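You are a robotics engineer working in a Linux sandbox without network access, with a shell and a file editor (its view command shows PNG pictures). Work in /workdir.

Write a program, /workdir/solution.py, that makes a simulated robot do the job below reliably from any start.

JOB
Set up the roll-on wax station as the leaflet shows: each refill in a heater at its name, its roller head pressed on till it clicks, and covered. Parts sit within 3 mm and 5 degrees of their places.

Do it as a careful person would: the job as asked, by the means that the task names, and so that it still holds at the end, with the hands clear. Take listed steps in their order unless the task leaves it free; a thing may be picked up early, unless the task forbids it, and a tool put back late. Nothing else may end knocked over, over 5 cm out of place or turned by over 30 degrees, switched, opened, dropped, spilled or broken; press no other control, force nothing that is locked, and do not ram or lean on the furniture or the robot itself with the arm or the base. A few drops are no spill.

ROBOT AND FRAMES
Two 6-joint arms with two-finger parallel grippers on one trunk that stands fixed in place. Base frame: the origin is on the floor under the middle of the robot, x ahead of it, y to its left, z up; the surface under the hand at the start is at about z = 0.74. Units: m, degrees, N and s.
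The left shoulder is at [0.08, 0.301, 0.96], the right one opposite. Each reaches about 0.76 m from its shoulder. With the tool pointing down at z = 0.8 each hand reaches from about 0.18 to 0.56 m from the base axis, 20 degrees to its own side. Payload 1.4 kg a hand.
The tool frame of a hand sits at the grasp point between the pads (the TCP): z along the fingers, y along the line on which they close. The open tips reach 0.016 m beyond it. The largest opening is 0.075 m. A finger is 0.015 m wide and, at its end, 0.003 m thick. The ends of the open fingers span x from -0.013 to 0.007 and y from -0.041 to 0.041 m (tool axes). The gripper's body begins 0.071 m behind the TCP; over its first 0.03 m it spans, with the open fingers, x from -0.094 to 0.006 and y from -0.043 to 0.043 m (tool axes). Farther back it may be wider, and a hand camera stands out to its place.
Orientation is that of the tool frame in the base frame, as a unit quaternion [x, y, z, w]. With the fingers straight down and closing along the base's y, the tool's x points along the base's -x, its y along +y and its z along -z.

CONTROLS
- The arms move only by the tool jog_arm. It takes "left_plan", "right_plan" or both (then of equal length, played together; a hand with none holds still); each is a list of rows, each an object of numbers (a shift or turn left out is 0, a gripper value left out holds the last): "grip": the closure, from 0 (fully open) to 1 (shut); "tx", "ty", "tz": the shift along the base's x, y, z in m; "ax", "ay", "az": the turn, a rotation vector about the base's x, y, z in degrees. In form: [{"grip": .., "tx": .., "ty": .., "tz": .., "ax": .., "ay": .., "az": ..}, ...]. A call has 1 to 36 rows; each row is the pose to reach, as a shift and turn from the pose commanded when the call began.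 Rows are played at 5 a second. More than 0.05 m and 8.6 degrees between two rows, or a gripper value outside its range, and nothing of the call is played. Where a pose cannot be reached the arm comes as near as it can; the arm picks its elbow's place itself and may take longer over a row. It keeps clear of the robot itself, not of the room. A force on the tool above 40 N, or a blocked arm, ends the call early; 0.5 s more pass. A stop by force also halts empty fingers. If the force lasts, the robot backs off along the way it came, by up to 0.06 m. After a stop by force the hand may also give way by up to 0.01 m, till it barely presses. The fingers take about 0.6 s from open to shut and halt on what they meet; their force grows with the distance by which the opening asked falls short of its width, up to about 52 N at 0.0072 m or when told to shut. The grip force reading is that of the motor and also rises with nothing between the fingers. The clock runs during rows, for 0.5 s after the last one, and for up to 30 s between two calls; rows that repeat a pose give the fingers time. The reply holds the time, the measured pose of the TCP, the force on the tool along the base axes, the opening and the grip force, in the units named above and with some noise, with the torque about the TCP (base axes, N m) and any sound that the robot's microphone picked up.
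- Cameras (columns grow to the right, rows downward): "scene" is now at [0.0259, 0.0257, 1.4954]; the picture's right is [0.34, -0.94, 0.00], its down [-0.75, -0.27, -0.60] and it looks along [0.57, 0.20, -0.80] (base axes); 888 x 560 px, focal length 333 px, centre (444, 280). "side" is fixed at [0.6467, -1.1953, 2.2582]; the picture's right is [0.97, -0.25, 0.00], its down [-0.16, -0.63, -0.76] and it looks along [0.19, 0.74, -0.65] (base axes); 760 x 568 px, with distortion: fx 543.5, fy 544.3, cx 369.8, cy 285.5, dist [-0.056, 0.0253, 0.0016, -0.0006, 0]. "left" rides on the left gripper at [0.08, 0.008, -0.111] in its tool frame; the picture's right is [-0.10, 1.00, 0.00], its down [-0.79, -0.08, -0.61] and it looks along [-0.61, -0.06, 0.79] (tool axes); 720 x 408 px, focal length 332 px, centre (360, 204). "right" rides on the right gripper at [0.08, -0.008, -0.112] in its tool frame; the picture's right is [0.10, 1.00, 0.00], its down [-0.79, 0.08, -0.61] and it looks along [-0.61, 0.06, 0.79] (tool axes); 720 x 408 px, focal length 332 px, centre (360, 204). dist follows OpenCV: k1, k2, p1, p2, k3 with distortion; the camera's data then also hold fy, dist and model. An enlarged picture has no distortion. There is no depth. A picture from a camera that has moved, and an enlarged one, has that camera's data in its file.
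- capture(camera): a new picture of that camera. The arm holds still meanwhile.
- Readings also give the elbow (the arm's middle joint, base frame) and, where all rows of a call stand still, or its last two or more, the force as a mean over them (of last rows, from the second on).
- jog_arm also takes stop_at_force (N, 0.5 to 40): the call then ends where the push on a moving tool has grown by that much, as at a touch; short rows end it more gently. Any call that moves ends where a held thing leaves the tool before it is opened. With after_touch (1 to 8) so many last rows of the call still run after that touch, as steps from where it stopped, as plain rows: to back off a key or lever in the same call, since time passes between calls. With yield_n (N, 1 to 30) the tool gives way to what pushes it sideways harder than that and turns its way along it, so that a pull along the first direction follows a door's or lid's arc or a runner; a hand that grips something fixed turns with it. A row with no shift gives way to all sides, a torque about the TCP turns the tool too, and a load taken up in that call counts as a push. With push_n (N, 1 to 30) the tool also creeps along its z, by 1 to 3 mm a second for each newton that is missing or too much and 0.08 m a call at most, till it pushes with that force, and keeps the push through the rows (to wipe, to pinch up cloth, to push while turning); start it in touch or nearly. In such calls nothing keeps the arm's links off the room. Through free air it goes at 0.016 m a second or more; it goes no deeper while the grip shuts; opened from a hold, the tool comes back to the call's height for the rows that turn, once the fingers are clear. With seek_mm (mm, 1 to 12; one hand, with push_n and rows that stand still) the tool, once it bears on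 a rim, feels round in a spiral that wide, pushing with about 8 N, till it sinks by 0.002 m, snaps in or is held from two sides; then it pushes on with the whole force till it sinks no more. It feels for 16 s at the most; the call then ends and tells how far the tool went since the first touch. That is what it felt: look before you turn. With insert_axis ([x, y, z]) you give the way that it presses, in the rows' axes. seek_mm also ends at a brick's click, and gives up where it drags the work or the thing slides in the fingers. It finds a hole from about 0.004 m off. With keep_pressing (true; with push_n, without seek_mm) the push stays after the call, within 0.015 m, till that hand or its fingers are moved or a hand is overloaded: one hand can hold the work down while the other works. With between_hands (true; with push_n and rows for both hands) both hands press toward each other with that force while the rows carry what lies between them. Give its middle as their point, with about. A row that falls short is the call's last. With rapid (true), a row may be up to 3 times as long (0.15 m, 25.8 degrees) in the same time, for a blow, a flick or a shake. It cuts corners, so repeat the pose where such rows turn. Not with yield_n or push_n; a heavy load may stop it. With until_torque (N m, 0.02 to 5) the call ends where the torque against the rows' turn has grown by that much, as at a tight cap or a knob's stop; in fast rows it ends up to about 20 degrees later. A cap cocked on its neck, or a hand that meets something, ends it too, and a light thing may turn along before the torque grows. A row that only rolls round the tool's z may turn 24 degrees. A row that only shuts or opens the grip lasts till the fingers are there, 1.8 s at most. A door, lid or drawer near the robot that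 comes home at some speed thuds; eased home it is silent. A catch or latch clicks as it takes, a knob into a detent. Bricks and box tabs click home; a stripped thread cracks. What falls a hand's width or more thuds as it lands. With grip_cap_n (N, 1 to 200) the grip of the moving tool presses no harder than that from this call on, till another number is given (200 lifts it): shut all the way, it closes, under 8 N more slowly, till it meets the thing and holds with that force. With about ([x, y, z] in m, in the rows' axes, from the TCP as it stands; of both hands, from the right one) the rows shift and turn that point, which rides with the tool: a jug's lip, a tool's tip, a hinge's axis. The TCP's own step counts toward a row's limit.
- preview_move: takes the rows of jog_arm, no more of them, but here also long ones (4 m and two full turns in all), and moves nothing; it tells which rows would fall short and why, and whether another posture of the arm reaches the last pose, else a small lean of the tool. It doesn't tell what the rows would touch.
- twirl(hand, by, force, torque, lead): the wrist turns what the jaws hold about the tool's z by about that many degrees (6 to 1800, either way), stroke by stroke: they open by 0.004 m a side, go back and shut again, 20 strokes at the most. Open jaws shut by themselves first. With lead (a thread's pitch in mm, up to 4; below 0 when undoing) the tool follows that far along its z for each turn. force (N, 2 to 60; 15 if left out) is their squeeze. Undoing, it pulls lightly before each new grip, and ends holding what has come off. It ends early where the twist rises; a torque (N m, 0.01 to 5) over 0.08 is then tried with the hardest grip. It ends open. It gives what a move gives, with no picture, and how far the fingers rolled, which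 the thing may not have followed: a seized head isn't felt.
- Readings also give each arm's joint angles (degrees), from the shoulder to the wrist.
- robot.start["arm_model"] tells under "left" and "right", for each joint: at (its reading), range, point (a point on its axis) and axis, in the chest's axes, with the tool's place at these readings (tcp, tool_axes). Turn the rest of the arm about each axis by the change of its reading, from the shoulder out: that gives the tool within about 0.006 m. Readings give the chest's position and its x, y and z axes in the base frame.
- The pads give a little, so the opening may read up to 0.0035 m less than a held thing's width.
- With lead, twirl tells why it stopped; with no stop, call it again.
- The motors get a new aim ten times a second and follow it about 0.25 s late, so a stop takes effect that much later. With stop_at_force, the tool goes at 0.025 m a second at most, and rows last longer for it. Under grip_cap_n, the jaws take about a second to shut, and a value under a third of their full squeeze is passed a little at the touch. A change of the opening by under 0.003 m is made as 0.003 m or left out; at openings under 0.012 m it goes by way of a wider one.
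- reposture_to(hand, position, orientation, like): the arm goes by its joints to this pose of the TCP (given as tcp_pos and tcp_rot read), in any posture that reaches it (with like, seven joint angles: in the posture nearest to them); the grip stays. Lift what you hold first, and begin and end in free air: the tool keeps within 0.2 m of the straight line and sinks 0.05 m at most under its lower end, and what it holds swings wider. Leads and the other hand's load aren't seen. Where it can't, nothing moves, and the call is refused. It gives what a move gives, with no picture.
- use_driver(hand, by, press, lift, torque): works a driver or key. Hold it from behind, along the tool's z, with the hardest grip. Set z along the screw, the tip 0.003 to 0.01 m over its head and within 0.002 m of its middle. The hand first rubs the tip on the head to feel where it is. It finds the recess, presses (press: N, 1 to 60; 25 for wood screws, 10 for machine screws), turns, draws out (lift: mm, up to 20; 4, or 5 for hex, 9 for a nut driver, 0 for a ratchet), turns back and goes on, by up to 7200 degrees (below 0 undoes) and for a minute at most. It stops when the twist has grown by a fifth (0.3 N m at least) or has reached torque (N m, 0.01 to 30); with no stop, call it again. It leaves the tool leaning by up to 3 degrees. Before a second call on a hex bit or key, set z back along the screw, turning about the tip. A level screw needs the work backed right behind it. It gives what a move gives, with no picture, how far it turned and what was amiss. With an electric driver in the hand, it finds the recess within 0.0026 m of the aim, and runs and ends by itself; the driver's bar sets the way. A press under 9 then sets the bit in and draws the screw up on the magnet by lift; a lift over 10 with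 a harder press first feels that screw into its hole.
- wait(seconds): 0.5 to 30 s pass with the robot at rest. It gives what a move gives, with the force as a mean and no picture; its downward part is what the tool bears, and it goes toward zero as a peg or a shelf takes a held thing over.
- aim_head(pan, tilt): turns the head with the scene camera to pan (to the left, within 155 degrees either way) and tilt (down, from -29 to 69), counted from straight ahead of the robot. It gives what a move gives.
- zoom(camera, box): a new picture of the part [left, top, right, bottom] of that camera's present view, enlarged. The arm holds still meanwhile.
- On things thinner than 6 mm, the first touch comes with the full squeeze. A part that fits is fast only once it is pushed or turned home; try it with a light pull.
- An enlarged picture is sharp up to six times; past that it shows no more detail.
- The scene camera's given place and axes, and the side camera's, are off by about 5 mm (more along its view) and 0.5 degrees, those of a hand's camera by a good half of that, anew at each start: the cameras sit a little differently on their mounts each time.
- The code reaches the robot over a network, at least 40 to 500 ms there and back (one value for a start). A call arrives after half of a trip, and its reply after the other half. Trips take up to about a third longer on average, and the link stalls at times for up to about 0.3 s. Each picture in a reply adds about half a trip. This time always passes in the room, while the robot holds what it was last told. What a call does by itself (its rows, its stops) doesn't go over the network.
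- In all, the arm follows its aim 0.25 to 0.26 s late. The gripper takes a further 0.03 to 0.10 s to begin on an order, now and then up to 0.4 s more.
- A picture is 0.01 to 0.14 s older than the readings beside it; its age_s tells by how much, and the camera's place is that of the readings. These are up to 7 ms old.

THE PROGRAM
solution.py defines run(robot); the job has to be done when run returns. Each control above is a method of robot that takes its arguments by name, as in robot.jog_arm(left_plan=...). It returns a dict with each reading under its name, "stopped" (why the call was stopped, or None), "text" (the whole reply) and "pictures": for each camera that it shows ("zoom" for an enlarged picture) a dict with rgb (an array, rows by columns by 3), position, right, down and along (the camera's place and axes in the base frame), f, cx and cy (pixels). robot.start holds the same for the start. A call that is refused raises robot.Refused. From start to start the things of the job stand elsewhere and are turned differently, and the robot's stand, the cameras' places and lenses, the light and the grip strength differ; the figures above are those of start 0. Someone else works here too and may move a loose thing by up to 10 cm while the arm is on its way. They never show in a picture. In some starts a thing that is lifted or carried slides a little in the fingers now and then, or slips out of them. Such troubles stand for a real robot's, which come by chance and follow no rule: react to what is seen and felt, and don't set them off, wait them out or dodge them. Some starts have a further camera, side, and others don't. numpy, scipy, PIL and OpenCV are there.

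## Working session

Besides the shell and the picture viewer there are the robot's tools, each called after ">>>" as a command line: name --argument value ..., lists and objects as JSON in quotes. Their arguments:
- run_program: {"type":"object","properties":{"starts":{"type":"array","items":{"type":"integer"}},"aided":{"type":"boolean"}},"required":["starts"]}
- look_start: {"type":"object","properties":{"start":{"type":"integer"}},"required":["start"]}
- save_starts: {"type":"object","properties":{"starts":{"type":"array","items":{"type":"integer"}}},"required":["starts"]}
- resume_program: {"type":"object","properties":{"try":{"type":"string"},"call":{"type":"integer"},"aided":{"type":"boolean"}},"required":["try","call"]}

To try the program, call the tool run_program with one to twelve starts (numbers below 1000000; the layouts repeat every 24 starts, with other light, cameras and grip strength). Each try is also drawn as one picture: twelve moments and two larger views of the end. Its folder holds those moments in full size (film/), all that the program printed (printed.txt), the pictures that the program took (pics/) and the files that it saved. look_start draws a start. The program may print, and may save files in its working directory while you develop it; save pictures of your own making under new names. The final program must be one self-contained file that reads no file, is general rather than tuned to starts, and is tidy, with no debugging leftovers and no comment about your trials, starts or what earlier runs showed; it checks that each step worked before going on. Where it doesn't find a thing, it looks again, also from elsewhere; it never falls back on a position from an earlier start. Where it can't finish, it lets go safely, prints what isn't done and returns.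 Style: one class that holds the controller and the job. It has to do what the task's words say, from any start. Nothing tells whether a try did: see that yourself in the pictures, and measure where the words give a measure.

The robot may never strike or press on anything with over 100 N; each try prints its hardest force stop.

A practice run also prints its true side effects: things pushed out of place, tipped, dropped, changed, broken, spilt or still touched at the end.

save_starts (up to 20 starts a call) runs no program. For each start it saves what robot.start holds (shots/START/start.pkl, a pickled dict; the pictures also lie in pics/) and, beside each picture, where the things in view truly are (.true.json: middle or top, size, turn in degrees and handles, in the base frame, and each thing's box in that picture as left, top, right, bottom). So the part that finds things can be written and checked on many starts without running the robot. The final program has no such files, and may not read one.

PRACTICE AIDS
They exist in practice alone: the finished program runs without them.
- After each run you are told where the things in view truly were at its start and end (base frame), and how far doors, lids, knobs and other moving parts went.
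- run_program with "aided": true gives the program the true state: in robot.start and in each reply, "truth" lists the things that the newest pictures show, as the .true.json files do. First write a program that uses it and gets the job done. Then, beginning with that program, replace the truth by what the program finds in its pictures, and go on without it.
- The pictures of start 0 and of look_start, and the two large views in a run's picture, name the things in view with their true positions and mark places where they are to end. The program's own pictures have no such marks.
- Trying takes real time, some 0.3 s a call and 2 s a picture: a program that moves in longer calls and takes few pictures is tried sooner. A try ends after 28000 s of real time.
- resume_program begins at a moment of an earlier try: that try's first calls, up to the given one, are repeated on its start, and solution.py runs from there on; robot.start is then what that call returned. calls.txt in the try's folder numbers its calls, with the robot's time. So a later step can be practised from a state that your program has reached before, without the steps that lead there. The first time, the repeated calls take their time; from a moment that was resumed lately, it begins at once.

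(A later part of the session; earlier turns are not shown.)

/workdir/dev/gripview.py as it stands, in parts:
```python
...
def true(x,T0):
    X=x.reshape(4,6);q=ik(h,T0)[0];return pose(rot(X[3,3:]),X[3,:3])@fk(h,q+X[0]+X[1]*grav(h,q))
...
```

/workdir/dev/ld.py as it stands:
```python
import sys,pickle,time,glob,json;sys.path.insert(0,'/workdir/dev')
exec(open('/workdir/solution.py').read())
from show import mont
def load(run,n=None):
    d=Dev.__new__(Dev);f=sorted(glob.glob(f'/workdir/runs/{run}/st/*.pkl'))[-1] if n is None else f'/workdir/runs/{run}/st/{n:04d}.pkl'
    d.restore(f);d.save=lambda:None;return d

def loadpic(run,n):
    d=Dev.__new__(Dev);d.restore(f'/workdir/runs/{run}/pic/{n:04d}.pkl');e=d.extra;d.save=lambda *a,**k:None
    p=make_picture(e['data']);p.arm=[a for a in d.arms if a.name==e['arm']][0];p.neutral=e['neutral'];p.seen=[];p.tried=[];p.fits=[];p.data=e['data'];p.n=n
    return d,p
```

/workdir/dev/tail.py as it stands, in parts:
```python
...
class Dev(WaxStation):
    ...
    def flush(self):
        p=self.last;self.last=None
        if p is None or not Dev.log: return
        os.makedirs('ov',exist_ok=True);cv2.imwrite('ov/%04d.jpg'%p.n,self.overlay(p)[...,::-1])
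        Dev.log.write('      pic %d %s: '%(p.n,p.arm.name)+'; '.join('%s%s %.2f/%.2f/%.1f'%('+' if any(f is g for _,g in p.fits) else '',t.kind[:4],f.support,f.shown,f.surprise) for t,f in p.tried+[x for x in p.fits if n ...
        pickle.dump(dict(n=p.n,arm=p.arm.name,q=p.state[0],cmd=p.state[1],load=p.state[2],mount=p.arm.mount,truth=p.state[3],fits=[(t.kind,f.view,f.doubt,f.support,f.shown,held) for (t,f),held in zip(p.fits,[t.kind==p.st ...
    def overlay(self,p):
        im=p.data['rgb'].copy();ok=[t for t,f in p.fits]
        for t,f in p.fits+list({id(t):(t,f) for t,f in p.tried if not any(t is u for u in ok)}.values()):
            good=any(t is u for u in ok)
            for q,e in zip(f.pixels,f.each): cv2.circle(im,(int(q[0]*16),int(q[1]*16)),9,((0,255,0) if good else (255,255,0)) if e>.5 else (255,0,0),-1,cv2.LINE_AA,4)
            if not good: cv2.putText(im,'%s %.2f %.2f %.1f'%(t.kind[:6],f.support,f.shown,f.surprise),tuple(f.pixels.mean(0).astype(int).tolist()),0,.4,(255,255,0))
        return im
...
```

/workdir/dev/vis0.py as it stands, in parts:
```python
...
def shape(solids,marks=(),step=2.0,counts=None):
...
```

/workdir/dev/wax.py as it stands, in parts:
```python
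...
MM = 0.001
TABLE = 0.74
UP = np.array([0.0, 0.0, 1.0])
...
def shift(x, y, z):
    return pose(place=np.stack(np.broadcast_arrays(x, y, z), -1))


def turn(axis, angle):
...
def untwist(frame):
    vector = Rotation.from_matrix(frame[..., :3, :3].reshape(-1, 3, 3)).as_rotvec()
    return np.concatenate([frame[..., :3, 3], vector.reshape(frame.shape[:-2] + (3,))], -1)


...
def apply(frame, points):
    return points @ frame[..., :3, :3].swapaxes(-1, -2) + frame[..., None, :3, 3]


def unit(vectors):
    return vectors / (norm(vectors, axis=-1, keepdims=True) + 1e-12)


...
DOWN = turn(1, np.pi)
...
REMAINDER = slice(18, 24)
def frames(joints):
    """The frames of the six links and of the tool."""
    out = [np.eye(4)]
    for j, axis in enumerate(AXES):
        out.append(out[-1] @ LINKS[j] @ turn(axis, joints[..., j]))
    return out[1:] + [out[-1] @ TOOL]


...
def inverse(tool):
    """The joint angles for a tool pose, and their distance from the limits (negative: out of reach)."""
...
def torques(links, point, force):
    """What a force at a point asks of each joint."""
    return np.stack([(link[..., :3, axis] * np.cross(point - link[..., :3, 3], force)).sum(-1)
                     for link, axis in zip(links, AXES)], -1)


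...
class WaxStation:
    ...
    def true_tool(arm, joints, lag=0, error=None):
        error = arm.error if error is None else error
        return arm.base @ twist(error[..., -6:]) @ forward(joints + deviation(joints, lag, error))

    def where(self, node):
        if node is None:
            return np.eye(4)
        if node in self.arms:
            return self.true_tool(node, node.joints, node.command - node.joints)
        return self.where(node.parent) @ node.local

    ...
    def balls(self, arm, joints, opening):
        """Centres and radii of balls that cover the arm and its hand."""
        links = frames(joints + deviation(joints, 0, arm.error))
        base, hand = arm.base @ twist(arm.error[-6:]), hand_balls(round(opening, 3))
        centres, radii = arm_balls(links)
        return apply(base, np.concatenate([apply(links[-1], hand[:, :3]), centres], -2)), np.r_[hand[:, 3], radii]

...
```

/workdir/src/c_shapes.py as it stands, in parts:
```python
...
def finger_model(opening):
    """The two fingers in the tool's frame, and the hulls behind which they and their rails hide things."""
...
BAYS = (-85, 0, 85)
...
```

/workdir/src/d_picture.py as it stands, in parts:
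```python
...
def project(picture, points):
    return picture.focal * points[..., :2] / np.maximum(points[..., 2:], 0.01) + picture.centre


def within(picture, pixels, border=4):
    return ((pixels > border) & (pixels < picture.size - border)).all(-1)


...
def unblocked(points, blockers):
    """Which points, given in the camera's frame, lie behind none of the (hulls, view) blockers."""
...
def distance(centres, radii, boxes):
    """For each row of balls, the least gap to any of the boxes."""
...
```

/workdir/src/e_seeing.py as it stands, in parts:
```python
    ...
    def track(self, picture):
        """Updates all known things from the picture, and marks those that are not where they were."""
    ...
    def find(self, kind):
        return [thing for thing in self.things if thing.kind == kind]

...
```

View /tmp/m.png

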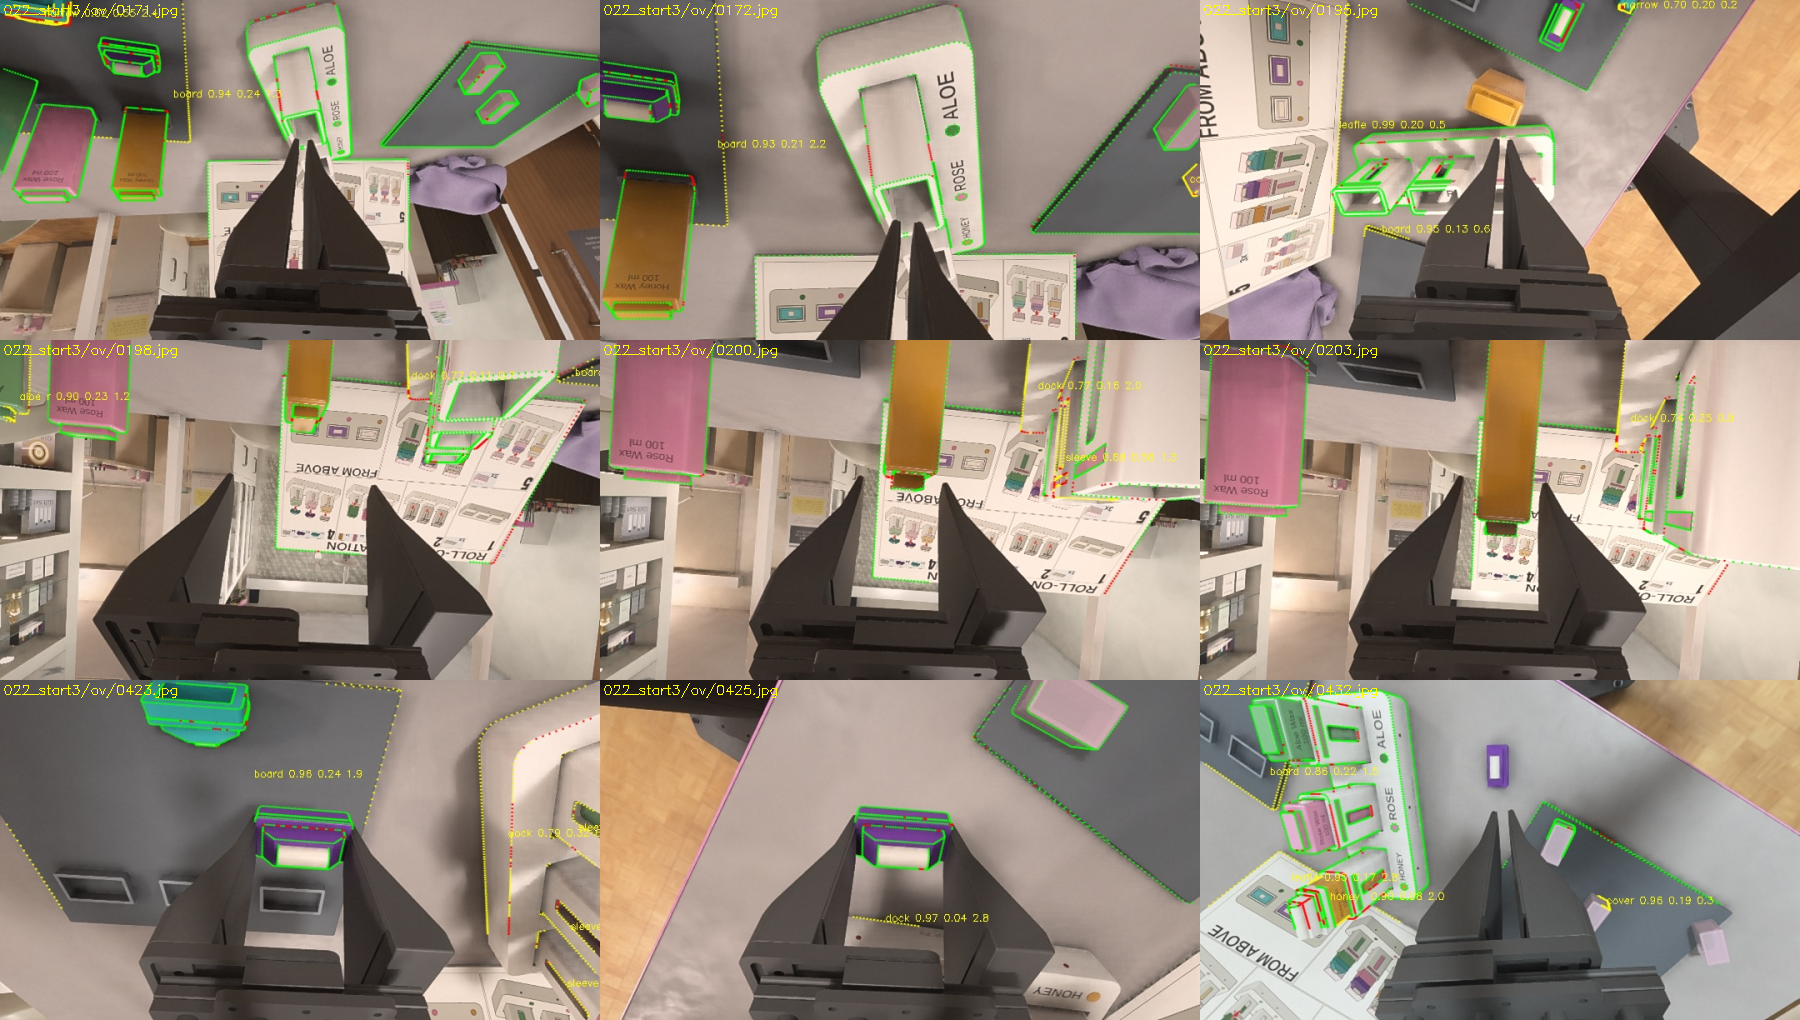

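```bash
cd /workdir; cat >> dev/ld.py <<'E'
def plays(run):
    f=open(f'/workdir/runs/{run}/plays.pkl','rb');o=[]
    while True:
        try:o.append(pickle.load(f))
        except EOFError:return o
E
cat > /tmp/v.py <<'E'
exec(open('/workdir/dev/ld.py').read())
for s in list(range(12))+list(range(24,36)):
    st=pickle.load(open(f'/workdir/shots/{s}/start.pkl','rb'))
    print(s,[(round(st['pictures'][c]['f']),st['pictures'][c]['rgb'].shape[:2],st['pictures'][c].get('dist')) for c in('left','right')],end='; ' if s%3<2 else '\n')
d,_=loadpic('022_start3',425)
np.set_printoptions(precision=3)
for p in plays('022_start3'):
    if 422<=p['n']<=432:
        arm=d.arms[p['arm']=='right']
        path=np.concatenate([np.linspace(a,b,4) for a,b in zip(p['path'],p['path'][1:])])
        c,r=d.balls(arm,path,0.06)
        g=[(distance(c,r,[(d.where(t)@f,h) for f,h in t.shape.boxes]).min()*1000,t.kind) for t in d.things if t.kind not in('board','medium head')]
        print(p['n'],p['arm'],p['who'][-3:],'lag',np.degrees(p['path'][-1]-p['q']).round(1),'F',p['F'],'tcp',d.true_tool(arm,p['q'])[:3,3],[(round(a),b) for a,b in sorted(g)[:2]])
E
OMP_NUM_THREADS=1 python3 /tmp/v.py
```

```text
0 [(332, (408, 720), None), (332, (408, 720), None)]; 1 [(332, (408, 720), None), (332, (408, 720), None)]; 2 [(332, (408, 720), None), (332, (408, 720), None)]
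3 [(332, (408, 720), None), (332, (408, 720), None)]; 4 [(332, (408, 720), None), (332, (408, 720), None)]; 5 [(332, (408, 720), None), (332, (408, 720), None)]
6 [(332, (408, 720), None), (332, (408, 720), None)]; 7 [(332, (408, 720), None), (332, (408, 720), None)]; 8 [(332, (408, 720), None), (332, (408, 720), None)]
9 [(332, (408, 720), None), (332, (408, 720), None)]; 10 [(332, (408, 720), None), (332, (408, 720), None)]; 11 [(332, (408, 720), None), (332, (408, 720), None)]
24 [(332, (408, 720), None), (332, (408, 720), None)]; 25 [(332, (408, 720), None), (332, (408, 720), None)]; 26 [(332, (408, 720), None), (332, (408, 720), None)]
27 [(332, (408, 720), None), (332, (408, 720), None)]; 28 [(332, (408, 720), None), (332, (408, 720), None)]; 29 [(332, (408, 720), None), (332, (408, 720), None)]
30 [(332, (408, 720), None), (332, (408, 720), None)]; 31 [(332, (408, 720), None), (332, (408, 720), None)]; 32 [(332, (408, 720), None), (332, (408, 720), None)]
33 [(332, (408, 720), None), (332, (408, 720), None)]; 34 [(332, (408, 720), None), (332, (408, 720), None)]; 35 [(332, (408, 720), None), (332, (408, 720), None)]
422 right ['lift', 'glide', 'follow'] lag [ 0.1 -1.3 -0.4  0.5  0.   0. ] F [-3.2, -0.2, -1.6] tcp [ 0.472 -0.23   0.811] [(14, 'narrow head'), (71, 'dock')]
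424 right ['set_down', 'go_above', 'follow'] lag [-0.   0.4  1.1 -1.1  0.2 -0.1] F [1.1, -1.0, 1.0] tcp [0.406 0.082 0.804] [(17, 'sleeve'), (20, 'aloe refill')]
426 right ['set_down', 'glide', 'follow'] lag [-0.2  0.7  1.1 -1.2 -0.4  0.2] F [1.1, 2.1, 1.2] tcp [0.409 0.08  0.768] [(9, 'dock'), (10, 'sleeve')]
427 right ['set_down', 'glide', 'follow'] lag [-0.1  1.   0.7 -1.2 -0.3 -0.2] F [-1.0, -1.6, 2.6] tcp [0.407 0.08  0.757] [(-3, 'dock'), (10, 'sleeve')]
428 right ['advance', 'set_down', 'let_go'] lag [-0.   1.   0.5 -0.6 -0.6 -0.1] F [-1.6, -1.3, 0.8] tcp [0.407 0.08  0.757] [(-4, 'dock'), (13, 'sleeve')]
429 right ['lift', 'glide', 'follow'] lag [-0.1 -1.1 -1.1  0.8  0.2  0.1] F [-0.9, -1.2, -1.2] tcp [0.406 0.079 0.805] [(-4, 'dock'), (13, 'sleeve')]
430 right ['park', 'travel', 'follow'] lag [-0.1 -0.4  0.6  0.3 -0.3  0. ] F [2.2, -1.2, 1.1] tcp [ 0.25  -0.437  1.01 ] [(-16, 'aloe refill'), (-12, 'rose refill')]
431 left ['<genexpr>', 'aim', 'follow'] lag [-0.3  0.7 -0.8  0.6 -0.6  0.2] F [-5.3, 1.1, -0.8] tcp [0.401 0.128 0.959] [(162, 'rose refill'), (169, 'wide head')]
```

```bash
cd /workdir; cat > /tmp/v.py <<'E'
exec(open('/workdir/dev/ld.py').read())
Dev.log=None
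ims=[]
for n in (171,174,198,200,223):
  for k in (0,1):
    d,p=loadpic('022_start3',n);arm=p.arm
    if k==0:
        print(n,np.degrees(arm.joints).round(0),'err',np.degrees(arm.error[:6]).round(1),np.degrees(arm.error[6:12]).round(2),arm.error[-6:-3]*1000,np.degrees(arm.error[-3:]).round(1),[untwist(t.local).round(3).tolist() for t in d.find('leaflet')])
    s=arm.slots[REMAINDER]
    if k: d.covariance[s,s]+=radians(1.0)**2
    before=d.where(arm.camera)
    d.track(p)
    print('  ',k,untwist(inv(before)@d.where(arm.camera))*np.repeat([1000,57.3],3),'; '.join('%s %.2f/%.2f/%.1f'%(t.kind[:4],f.support,f.shown,f.surprise) for t,f in p.fits))
    if n==198: ims.append(cv2.resize(d.overlay(p),None,fx=2,fy=2))
cv2.imwrite('/tmp/m.png',np.vstack(ims)[...,::-1])
E
OMP_NUM_THREADS=1 python3 /tmp/v.py
```

```text
171 [ 31.   5.  20. -54.   0. -26.] err [ 0.1 -0.5 -0.4  2.2 -1.2  1.2] [0.  0.1 0.1 0.7 0.5 0. ] [ 2.2 -0.  -5.1] [ 0.  -0.4  0. ] [[0.705, 0.044, 0.743, -0.004, 0.005, -1.551]]
   0 [ 0.2  0.1  1.7 -0.1  0.   0. ] leaf 0.93/0.44/2.3; boar 0.92/0.89/3.8; dock 0.92/0.61/3.4; hone 0.91/1.00/2.5; rose 0.93/1.00/1.3; aloe 0.93/0.30/2.8; slee 0.82/0.58/0.6; medi 0.82/1.00/2.7; cove 0.82/0.60/0.8; cove 0.87/1.00/0.7; cove 0.88/1.00/2.8
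   1 [-0.5  0.6  2.4  0.   0.1  0.1] leaf 0.95/0.44/1.6; boar 0.91/0.89/2.8; dock 0.93/0.52/2.1; hone 0.79/1.00/3.1; rose 0.93/1.00/1.6; aloe 0.93/0.29/1.5; slee 0.82/0.58/0.9; medi 0.82/1.00/3.2; cove 0.83/0.60/1.0; cove 0.87/1.00/0.7; cove 0.88/1.00/2.9
174 [  8.  37. -21. -45.  -4. -12.] err [-0.  -0.2 -0.2  2.1 -1.1  1.2] [0.  0.  0.  0.5 0.5 0. ] [ 1.6  0.8 -3.8] [-0.1 -0.3  0. ] [[0.706, 0.043, 0.743, -0.004, 0.005, -1.553]]
   0 [-0.1 -0.2  0.2 -0.1  0.1 -0.1] leaf 0.95/0.39/1.5; hone 0.95/0.73/1.8; rose 0.93/0.72/3.3; slee 0.89/0.48/3.2
   1 [-1.7 -0.6  1.1 -0.2  0.3 -0.2] leaf 0.95/0.39/1.3; hone 0.95/0.73/2.3; rose 0.94/0.72/3.1; slee 0.88/0.48/2.9
198 [  28.    9.   37. -100.  -22.  -19.] err [-0.  -0.3 -0.1  2.1 -1.2  1.2] [ 0.   0.1 -0.   0.5  0.3  0. ] [ 1.4  1.1 -3.5] [-0.1 -0.3  0. ] [[0.706, 0.043, 0.743, -0.004, 0.006, -1.553]]
   0 [ 0.8 -0.4  0.6 -0.3  0.2  0.1] leaf 0.79/0.69/3.4; rose 0.95/0.68/3.3; hone 0.90/0.63/2.8; slee 0.80/0.65/0.8; slee 0.83/0.63/4.4; slee 0.89/0.59/3.3
   1 [ 2.3 -2.5  0.3 -0.7 -0.  -0.1] leaf 0.90/0.68/4.4; rose 0.95/0.68/1.8; hone 0.90/0.63/2.6; slee 0.80/0.63/3.2; slee 0.87/0.64/2.4; slee 0.89/0.59/4.8
200 [  25.   21.   33. -107.  -20.  -17.] err [ 0.1 -0.2 -0.2  2.2 -1.2  1.2] [0.  0.1 0.  0.4 0.3 0. ] [ 1.6  0.8 -4. ] [-0.1 -0.4 -0. ] [[0.706, 0.043, 0.743, -0.004, 0.006, -1.553]]
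   0 [-0.3 -0.5  0.1 -0.1 -0.   0. ] leaf 0.85/0.44/1.4; rose 0.94/0.74/3.9; hone 0.87/0.71/3.2; slee 0.82/0.33/1.9; slee 0.88/0.55/3.8
   1 [-0.8 -1.5 -0.2 -0.3  0.1  0.1] leaf 0.87/0.47/1.6; rose 0.95/0.74/2.8; hone 0.88/0.71/2.7; slee 0.89/0.54/1.2
223 [ 29.  45. -44. -31.   3.  13.] err [ 0.  -0.2 -0.2  2.2 -1.2  1.2] [0.  0.  0.  0.2 0.2 0. ] [ 1.2  1.2 -3.9] [-0.2 -0.4 -0. ] [[0.706, 0.055, 0.745, -0.005, 0.016, -1.601]]
   0 [-0.3 -0.3 -0.1  0.   0.1  0.1] leaf 0.88/0.42/1.7; boar 0.94/0.97/1.6; hone 0.84/0.47/3.4; slee 0.82/0.29/3.5; cove 0.86/1.00/2.0; cove 0.87/1.00/1.3; cove 0.88/1.00/3.0
   1 [ 8.6  1.8  1.4 -0.4 -1.3  1.6] leaf 0.90/0.42/3.0; cove 0.91/1.00/4.2
```

View /tmp/m.png

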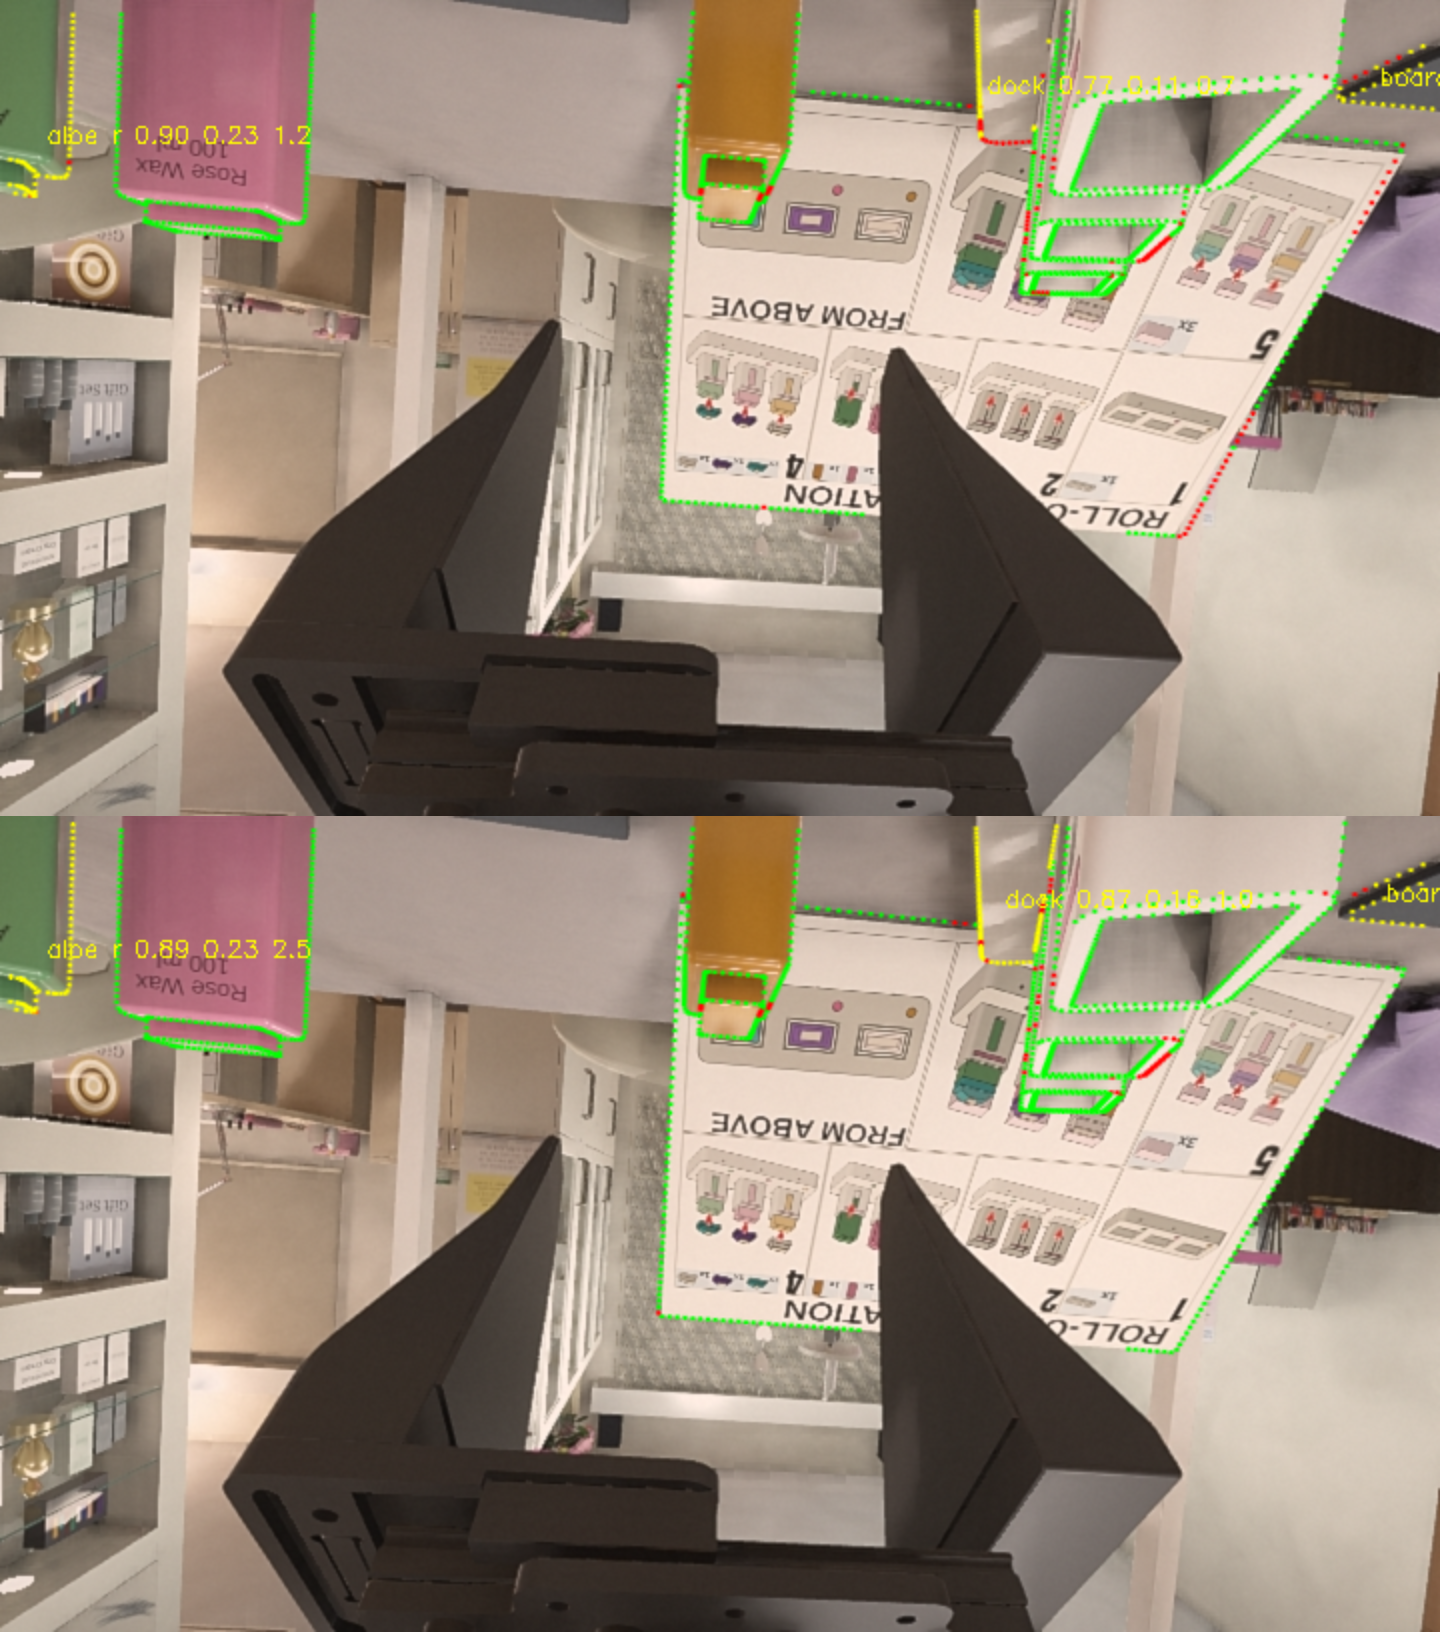

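```bash
cd /workdir
cat > /tmp/v.py <<'E'
exec(open('/workdir/dev/ld.py').read())
d=load('022_start5',272);arm=d.arms[0]
pts=np.reshape(np.meshgrid([0.36,0.66],[-0.17,0.17],[0.77,0.98]),(3,-1)).T
for pos in((0.2,0.14,0.05),(0.22,0.16,0.1),(0.24,0.14,0.08)):
  for yaw in(-30,-45,-60):
    for tilt in(25,35,45):
        T=shift(*pos)@turn(2,radians(yaw))@turn(1,radians(-tilt))@DOWN
        q,m=inverse(T);cam=arm.base@T@arm.camera.local
        v=apply(inv(cam),pts);px=project(arm.lens,v)
        grid=np.reshape(np.meshgrid(np.linspace(.36,.66,6),np.linspace(-.17,.17,6),np.linspace(.77,.98,4)),(3,-1)).T;g=apply(inv(cam),grid)
        free=[(unblocked(g,[(finger_model(o).screens,inv(arm.camera.local))])&within(arm.lens,project(arm.lens,g))).mean() for o in(0.004,0.075)]
        print(pos,yaw,tilt,np.degrees(q).round(0),'m%.0f'%np.degrees(m),(cam[:3,3]*100).round(0),'free %.2f %.2f'%tuple(free))
E
OMP_NUM_THREADS=1 python3 /tmp/v.py
```

```text
(0.2, 0.14, 0.05) -30 25 [ 42. -10.  17. -15. -24. -70.] m13 [ 16.  50. 108.] free 0.60 0.39
(0.2, 0.14, 0.05) -30 35 [ 49. -12.  20. -15. -34. -76.] m13 [ 15.  51. 105.] free 0.85 0.62
(0.2, 0.14, 0.05) -30 45 [ 56. -12.  23. -15. -45. -84.] m13 [ 15.  51. 103.] free 0.94 0.81
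(0.2, 0.14, 0.05) -45 25 [ 42.  -7.  13.  -8. -25. -87.] m6 [ 18.  53. 108.] free 0.28 0.49
(0.2, 0.14, 0.05) -45 35 [ 49.  -6.  14.  -6. -35. -95.] m4 [ 17.  53. 105.] free 0.53 0.73
(0.2, 0.14, 0.05) -45 45 [  55.   -3.   15.   -2.  -44. -105.] m-0 [ 17.  54. 103.] free 0.77 0.85
(0.2, 0.14, 0.05) -60 25 [  42.   -3.   10.   -2.  -24. -103.] m-0 [ 21.  54. 108.] free 0.15 0.65
(0.2, 0.14, 0.05) -60 35 [  48.    0.    9.    3.  -33. -112.] m-5 [ 20.  55. 105.] free 0.39 0.89
(0.2, 0.14, 0.05) -60 45 [  54.    5.    8.    9.  -40. -122.] m-11 [ 20.  56. 103.] free 0.67 0.93
(0.22, 0.16, 0.1) -30 25 [ 42.  -2.  -2.  -4. -24. -70.] m2 [ 18.  52. 113.] free 0.83 0.56
(0.22, 0.16, 0.1) -30 35 [ 48.  -4.   1.  -5. -34. -76.] m3 [ 17.  53. 110.] free 0.93 0.76
(0.22, 0.16, 0.1) -30 45 [ 54.  -5.   5.  -6. -45. -82.] m4 [ 17.  53. 108.] free 0.99 0.92
(0.22, 0.16, 0.1) -45 25 [ 42.   2.  -6.   3. -25. -87.] m-5 [ 20.  55. 113.] free 0.48 0.60
(0.22, 0.16, 0.1) -45 35 [ 49.   2.  -5.   5. -35. -94.] m-7 [ 19.  55. 110.] free 0.72 0.76
(0.22, 0.16, 0.1) -45 45 [  54.    4.   -4.    9.  -44. -103.] m-11 [ 19.  56. 108.] free 0.90 0.92
(0.22, 0.16, 0.1) -60 25 [  42.    5.  -10.   10.  -24. -104.] m-12 [ 23.  56. 113.] free 0.24 0.77
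(0.22, 0.16, 0.1) -60 35 [  48.    8.  -11.   15.  -33. -112.] m-17 [ 22.  57. 110.] free 0.53 0.89
(0.22, 0.16, 0.1) -60 45 [  53.   12.  -12.   21.  -41. -121.] m-23 [ 22.  58. 108.] free 0.82 0.94
(0.24, 0.14, 0.08) -30 25 [ 36.  -3.   4. -11. -23. -64.] m9 [ 20.  50. 111.] free 0.79 0.56
(0.24, 0.14, 0.08) -30 35 [ 42.  -6.   8. -14. -33. -68.] m12 [ 19.  51. 108.] free 0.93 0.76
(0.24, 0.14, 0.08) -30 45 [ 48.  -8.  13. -16. -44. -73.] m14 [ 19.  51. 106.] free 0.97 0.90
(0.24, 0.14, 0.08) -45 25 [ 36.   0.  -0.  -4. -25. -81.] m2 [ 22.  53. 111.] free 0.47 0.56
(0.24, 0.14, 0.08) -45 35 [ 43.  -0.   2.  -4. -35. -87.] m2 [ 21.  53. 108.] free 0.71 0.74
(0.24, 0.14, 0.08) -45 45 [ 48.   1.   4.  -2. -45. -95.] m-0 [ 21.  54. 106.] free 0.88 0.90
(0.24, 0.14, 0.08) -60 25 [ 36.   4.  -4.   3. -25. -97.] m-5 [ 25.  54. 111.] free 0.24 0.72
(0.24, 0.14, 0.08) -60 35 [  42.    6.   -4.    7.  -34. -105.] m-9 [ 24.  55. 108.] free 0.52 0.85
(0.24, 0.14, 0.08) -60 45 [  48.    9.   -5.   12.  -42. -114.] m-14 [ 24.  56. 106.] free 0.78 0.91
```

```bash
cd /workdir; cat > /tmp/v2.py <<'E'
exec(open('/workdir/dev/ld.py').read())
d=load('022_start5',272)
for s in range(12):
    T=[t for f in glob.glob(f'/workdir/shots/{s}/pics/*.true.json') for t in (lambda j:j['things'] if isinstance(j,dict) else j)(json.load(open(f)))]
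    dk=[t for t in T if 'dock' in t['name']][0];D=shift(*dk['centre'][:2],TABLE)@turn(2,radians(dk['yaw']))
    out=[]
    for b in BAYS:
        top=D@shift(b*MM,0.006,0.17)
        k,a,c=np.reshape(np.meshgrid([0,np.pi],radians(np.arange(-40,41,5)),radians(np.arange(-40,41,5))),(3,-1))
        tools=top@turn(2,k)@turn(0,a)@turn(1,c)@DOWN@shift(-0.002,0,-0.015)
        best=(0,)
        for arm in d.arms:
            q,m=inverse(inv(arm.base)@np.array([tools,shift(0,0,.025)@tools]));m=m.min(0);links=frames(q[0])
            F=unit(-0.75*UP+0.25*tools[:,:3,2])
            st=3/abs(torques(links,links[-1][:,:3,:]@np.r_[0.002,0,0.015,1],F)[:,3:]).max(1)*(m>radians(3))
            i=st.argmax();best=max(best,(round(min(st[i],99)),arm.name[0],round(np.degrees(np.arccos(-tools[i,2,2])))))
        out.append(((top[:2,3]*100).round().astype(int).tolist(),best))
    print(s,dk['yaw'],max(out))
E
OMP_NUM_THREADS=1 python3 /tmp/v2.py
```

```text
0 -8.0 ([57, 4], (52, 'l', 44))
1 -1.0 ([63, -6], (39, 'r', 46))
2 42.0 ([52, 10], (99, 'l', 25))
3 -155.0 ([61, 1], (34, 'r', 54))
4 -178.0 ([58, -12], (65, 'r', 27))
5 -150.0 ([63, -5], (39, 'r', 51))
6 -163.0 ([55, -7], (78, 'r', 25))
7 10.0 ([62, 1], (31, 'l', 42))
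8 95.0 ([51, -6], (99, 'r', 21))
9 -171.0 ([62, -2], (32, 'r', 45))
10 17.0 ([57, -11], (81, 'r', 25))
11 -155.0 ([53, 4], (78, 'l', 35))
```

```bash
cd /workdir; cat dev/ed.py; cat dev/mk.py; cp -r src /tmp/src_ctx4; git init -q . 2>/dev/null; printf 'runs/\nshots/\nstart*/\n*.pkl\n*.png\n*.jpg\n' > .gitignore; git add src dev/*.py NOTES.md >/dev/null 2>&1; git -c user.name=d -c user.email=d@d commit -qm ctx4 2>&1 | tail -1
```

```text
import os;os.chdir('/workdir/src')
def sub(f,a,b,n=1):
    s=open(f).read();assert s.count(a)>=1,(f,a);open(f,'w').write(s.replace(a,b) if n==0 else s.replace(a,b,n))
def cut(f,a,b,new):
    s=open(f).read();i=s.index(a);j=s.index(b,i) if b else len(s);open(f,'w').write(s[:i]+new+s[j:])
import glob,sys,re
src=''.join(open(f).read() for f in sorted(glob.glob('/workdir/src/*.py')))
clean=''.join(l for l in src.splitlines(True) if not l.rstrip().endswith('#D'))
open('/workdir/dev/wax.py','w').write(clean)
open('/workdir/solution.py','w').write(clean if 'final' in sys.argv else src+open('/workdir/dev/tail.py').read())
compile(clean,'wax','exec');print(clean.count('\n'),'lines')
bash: line 267: git: command not found
```

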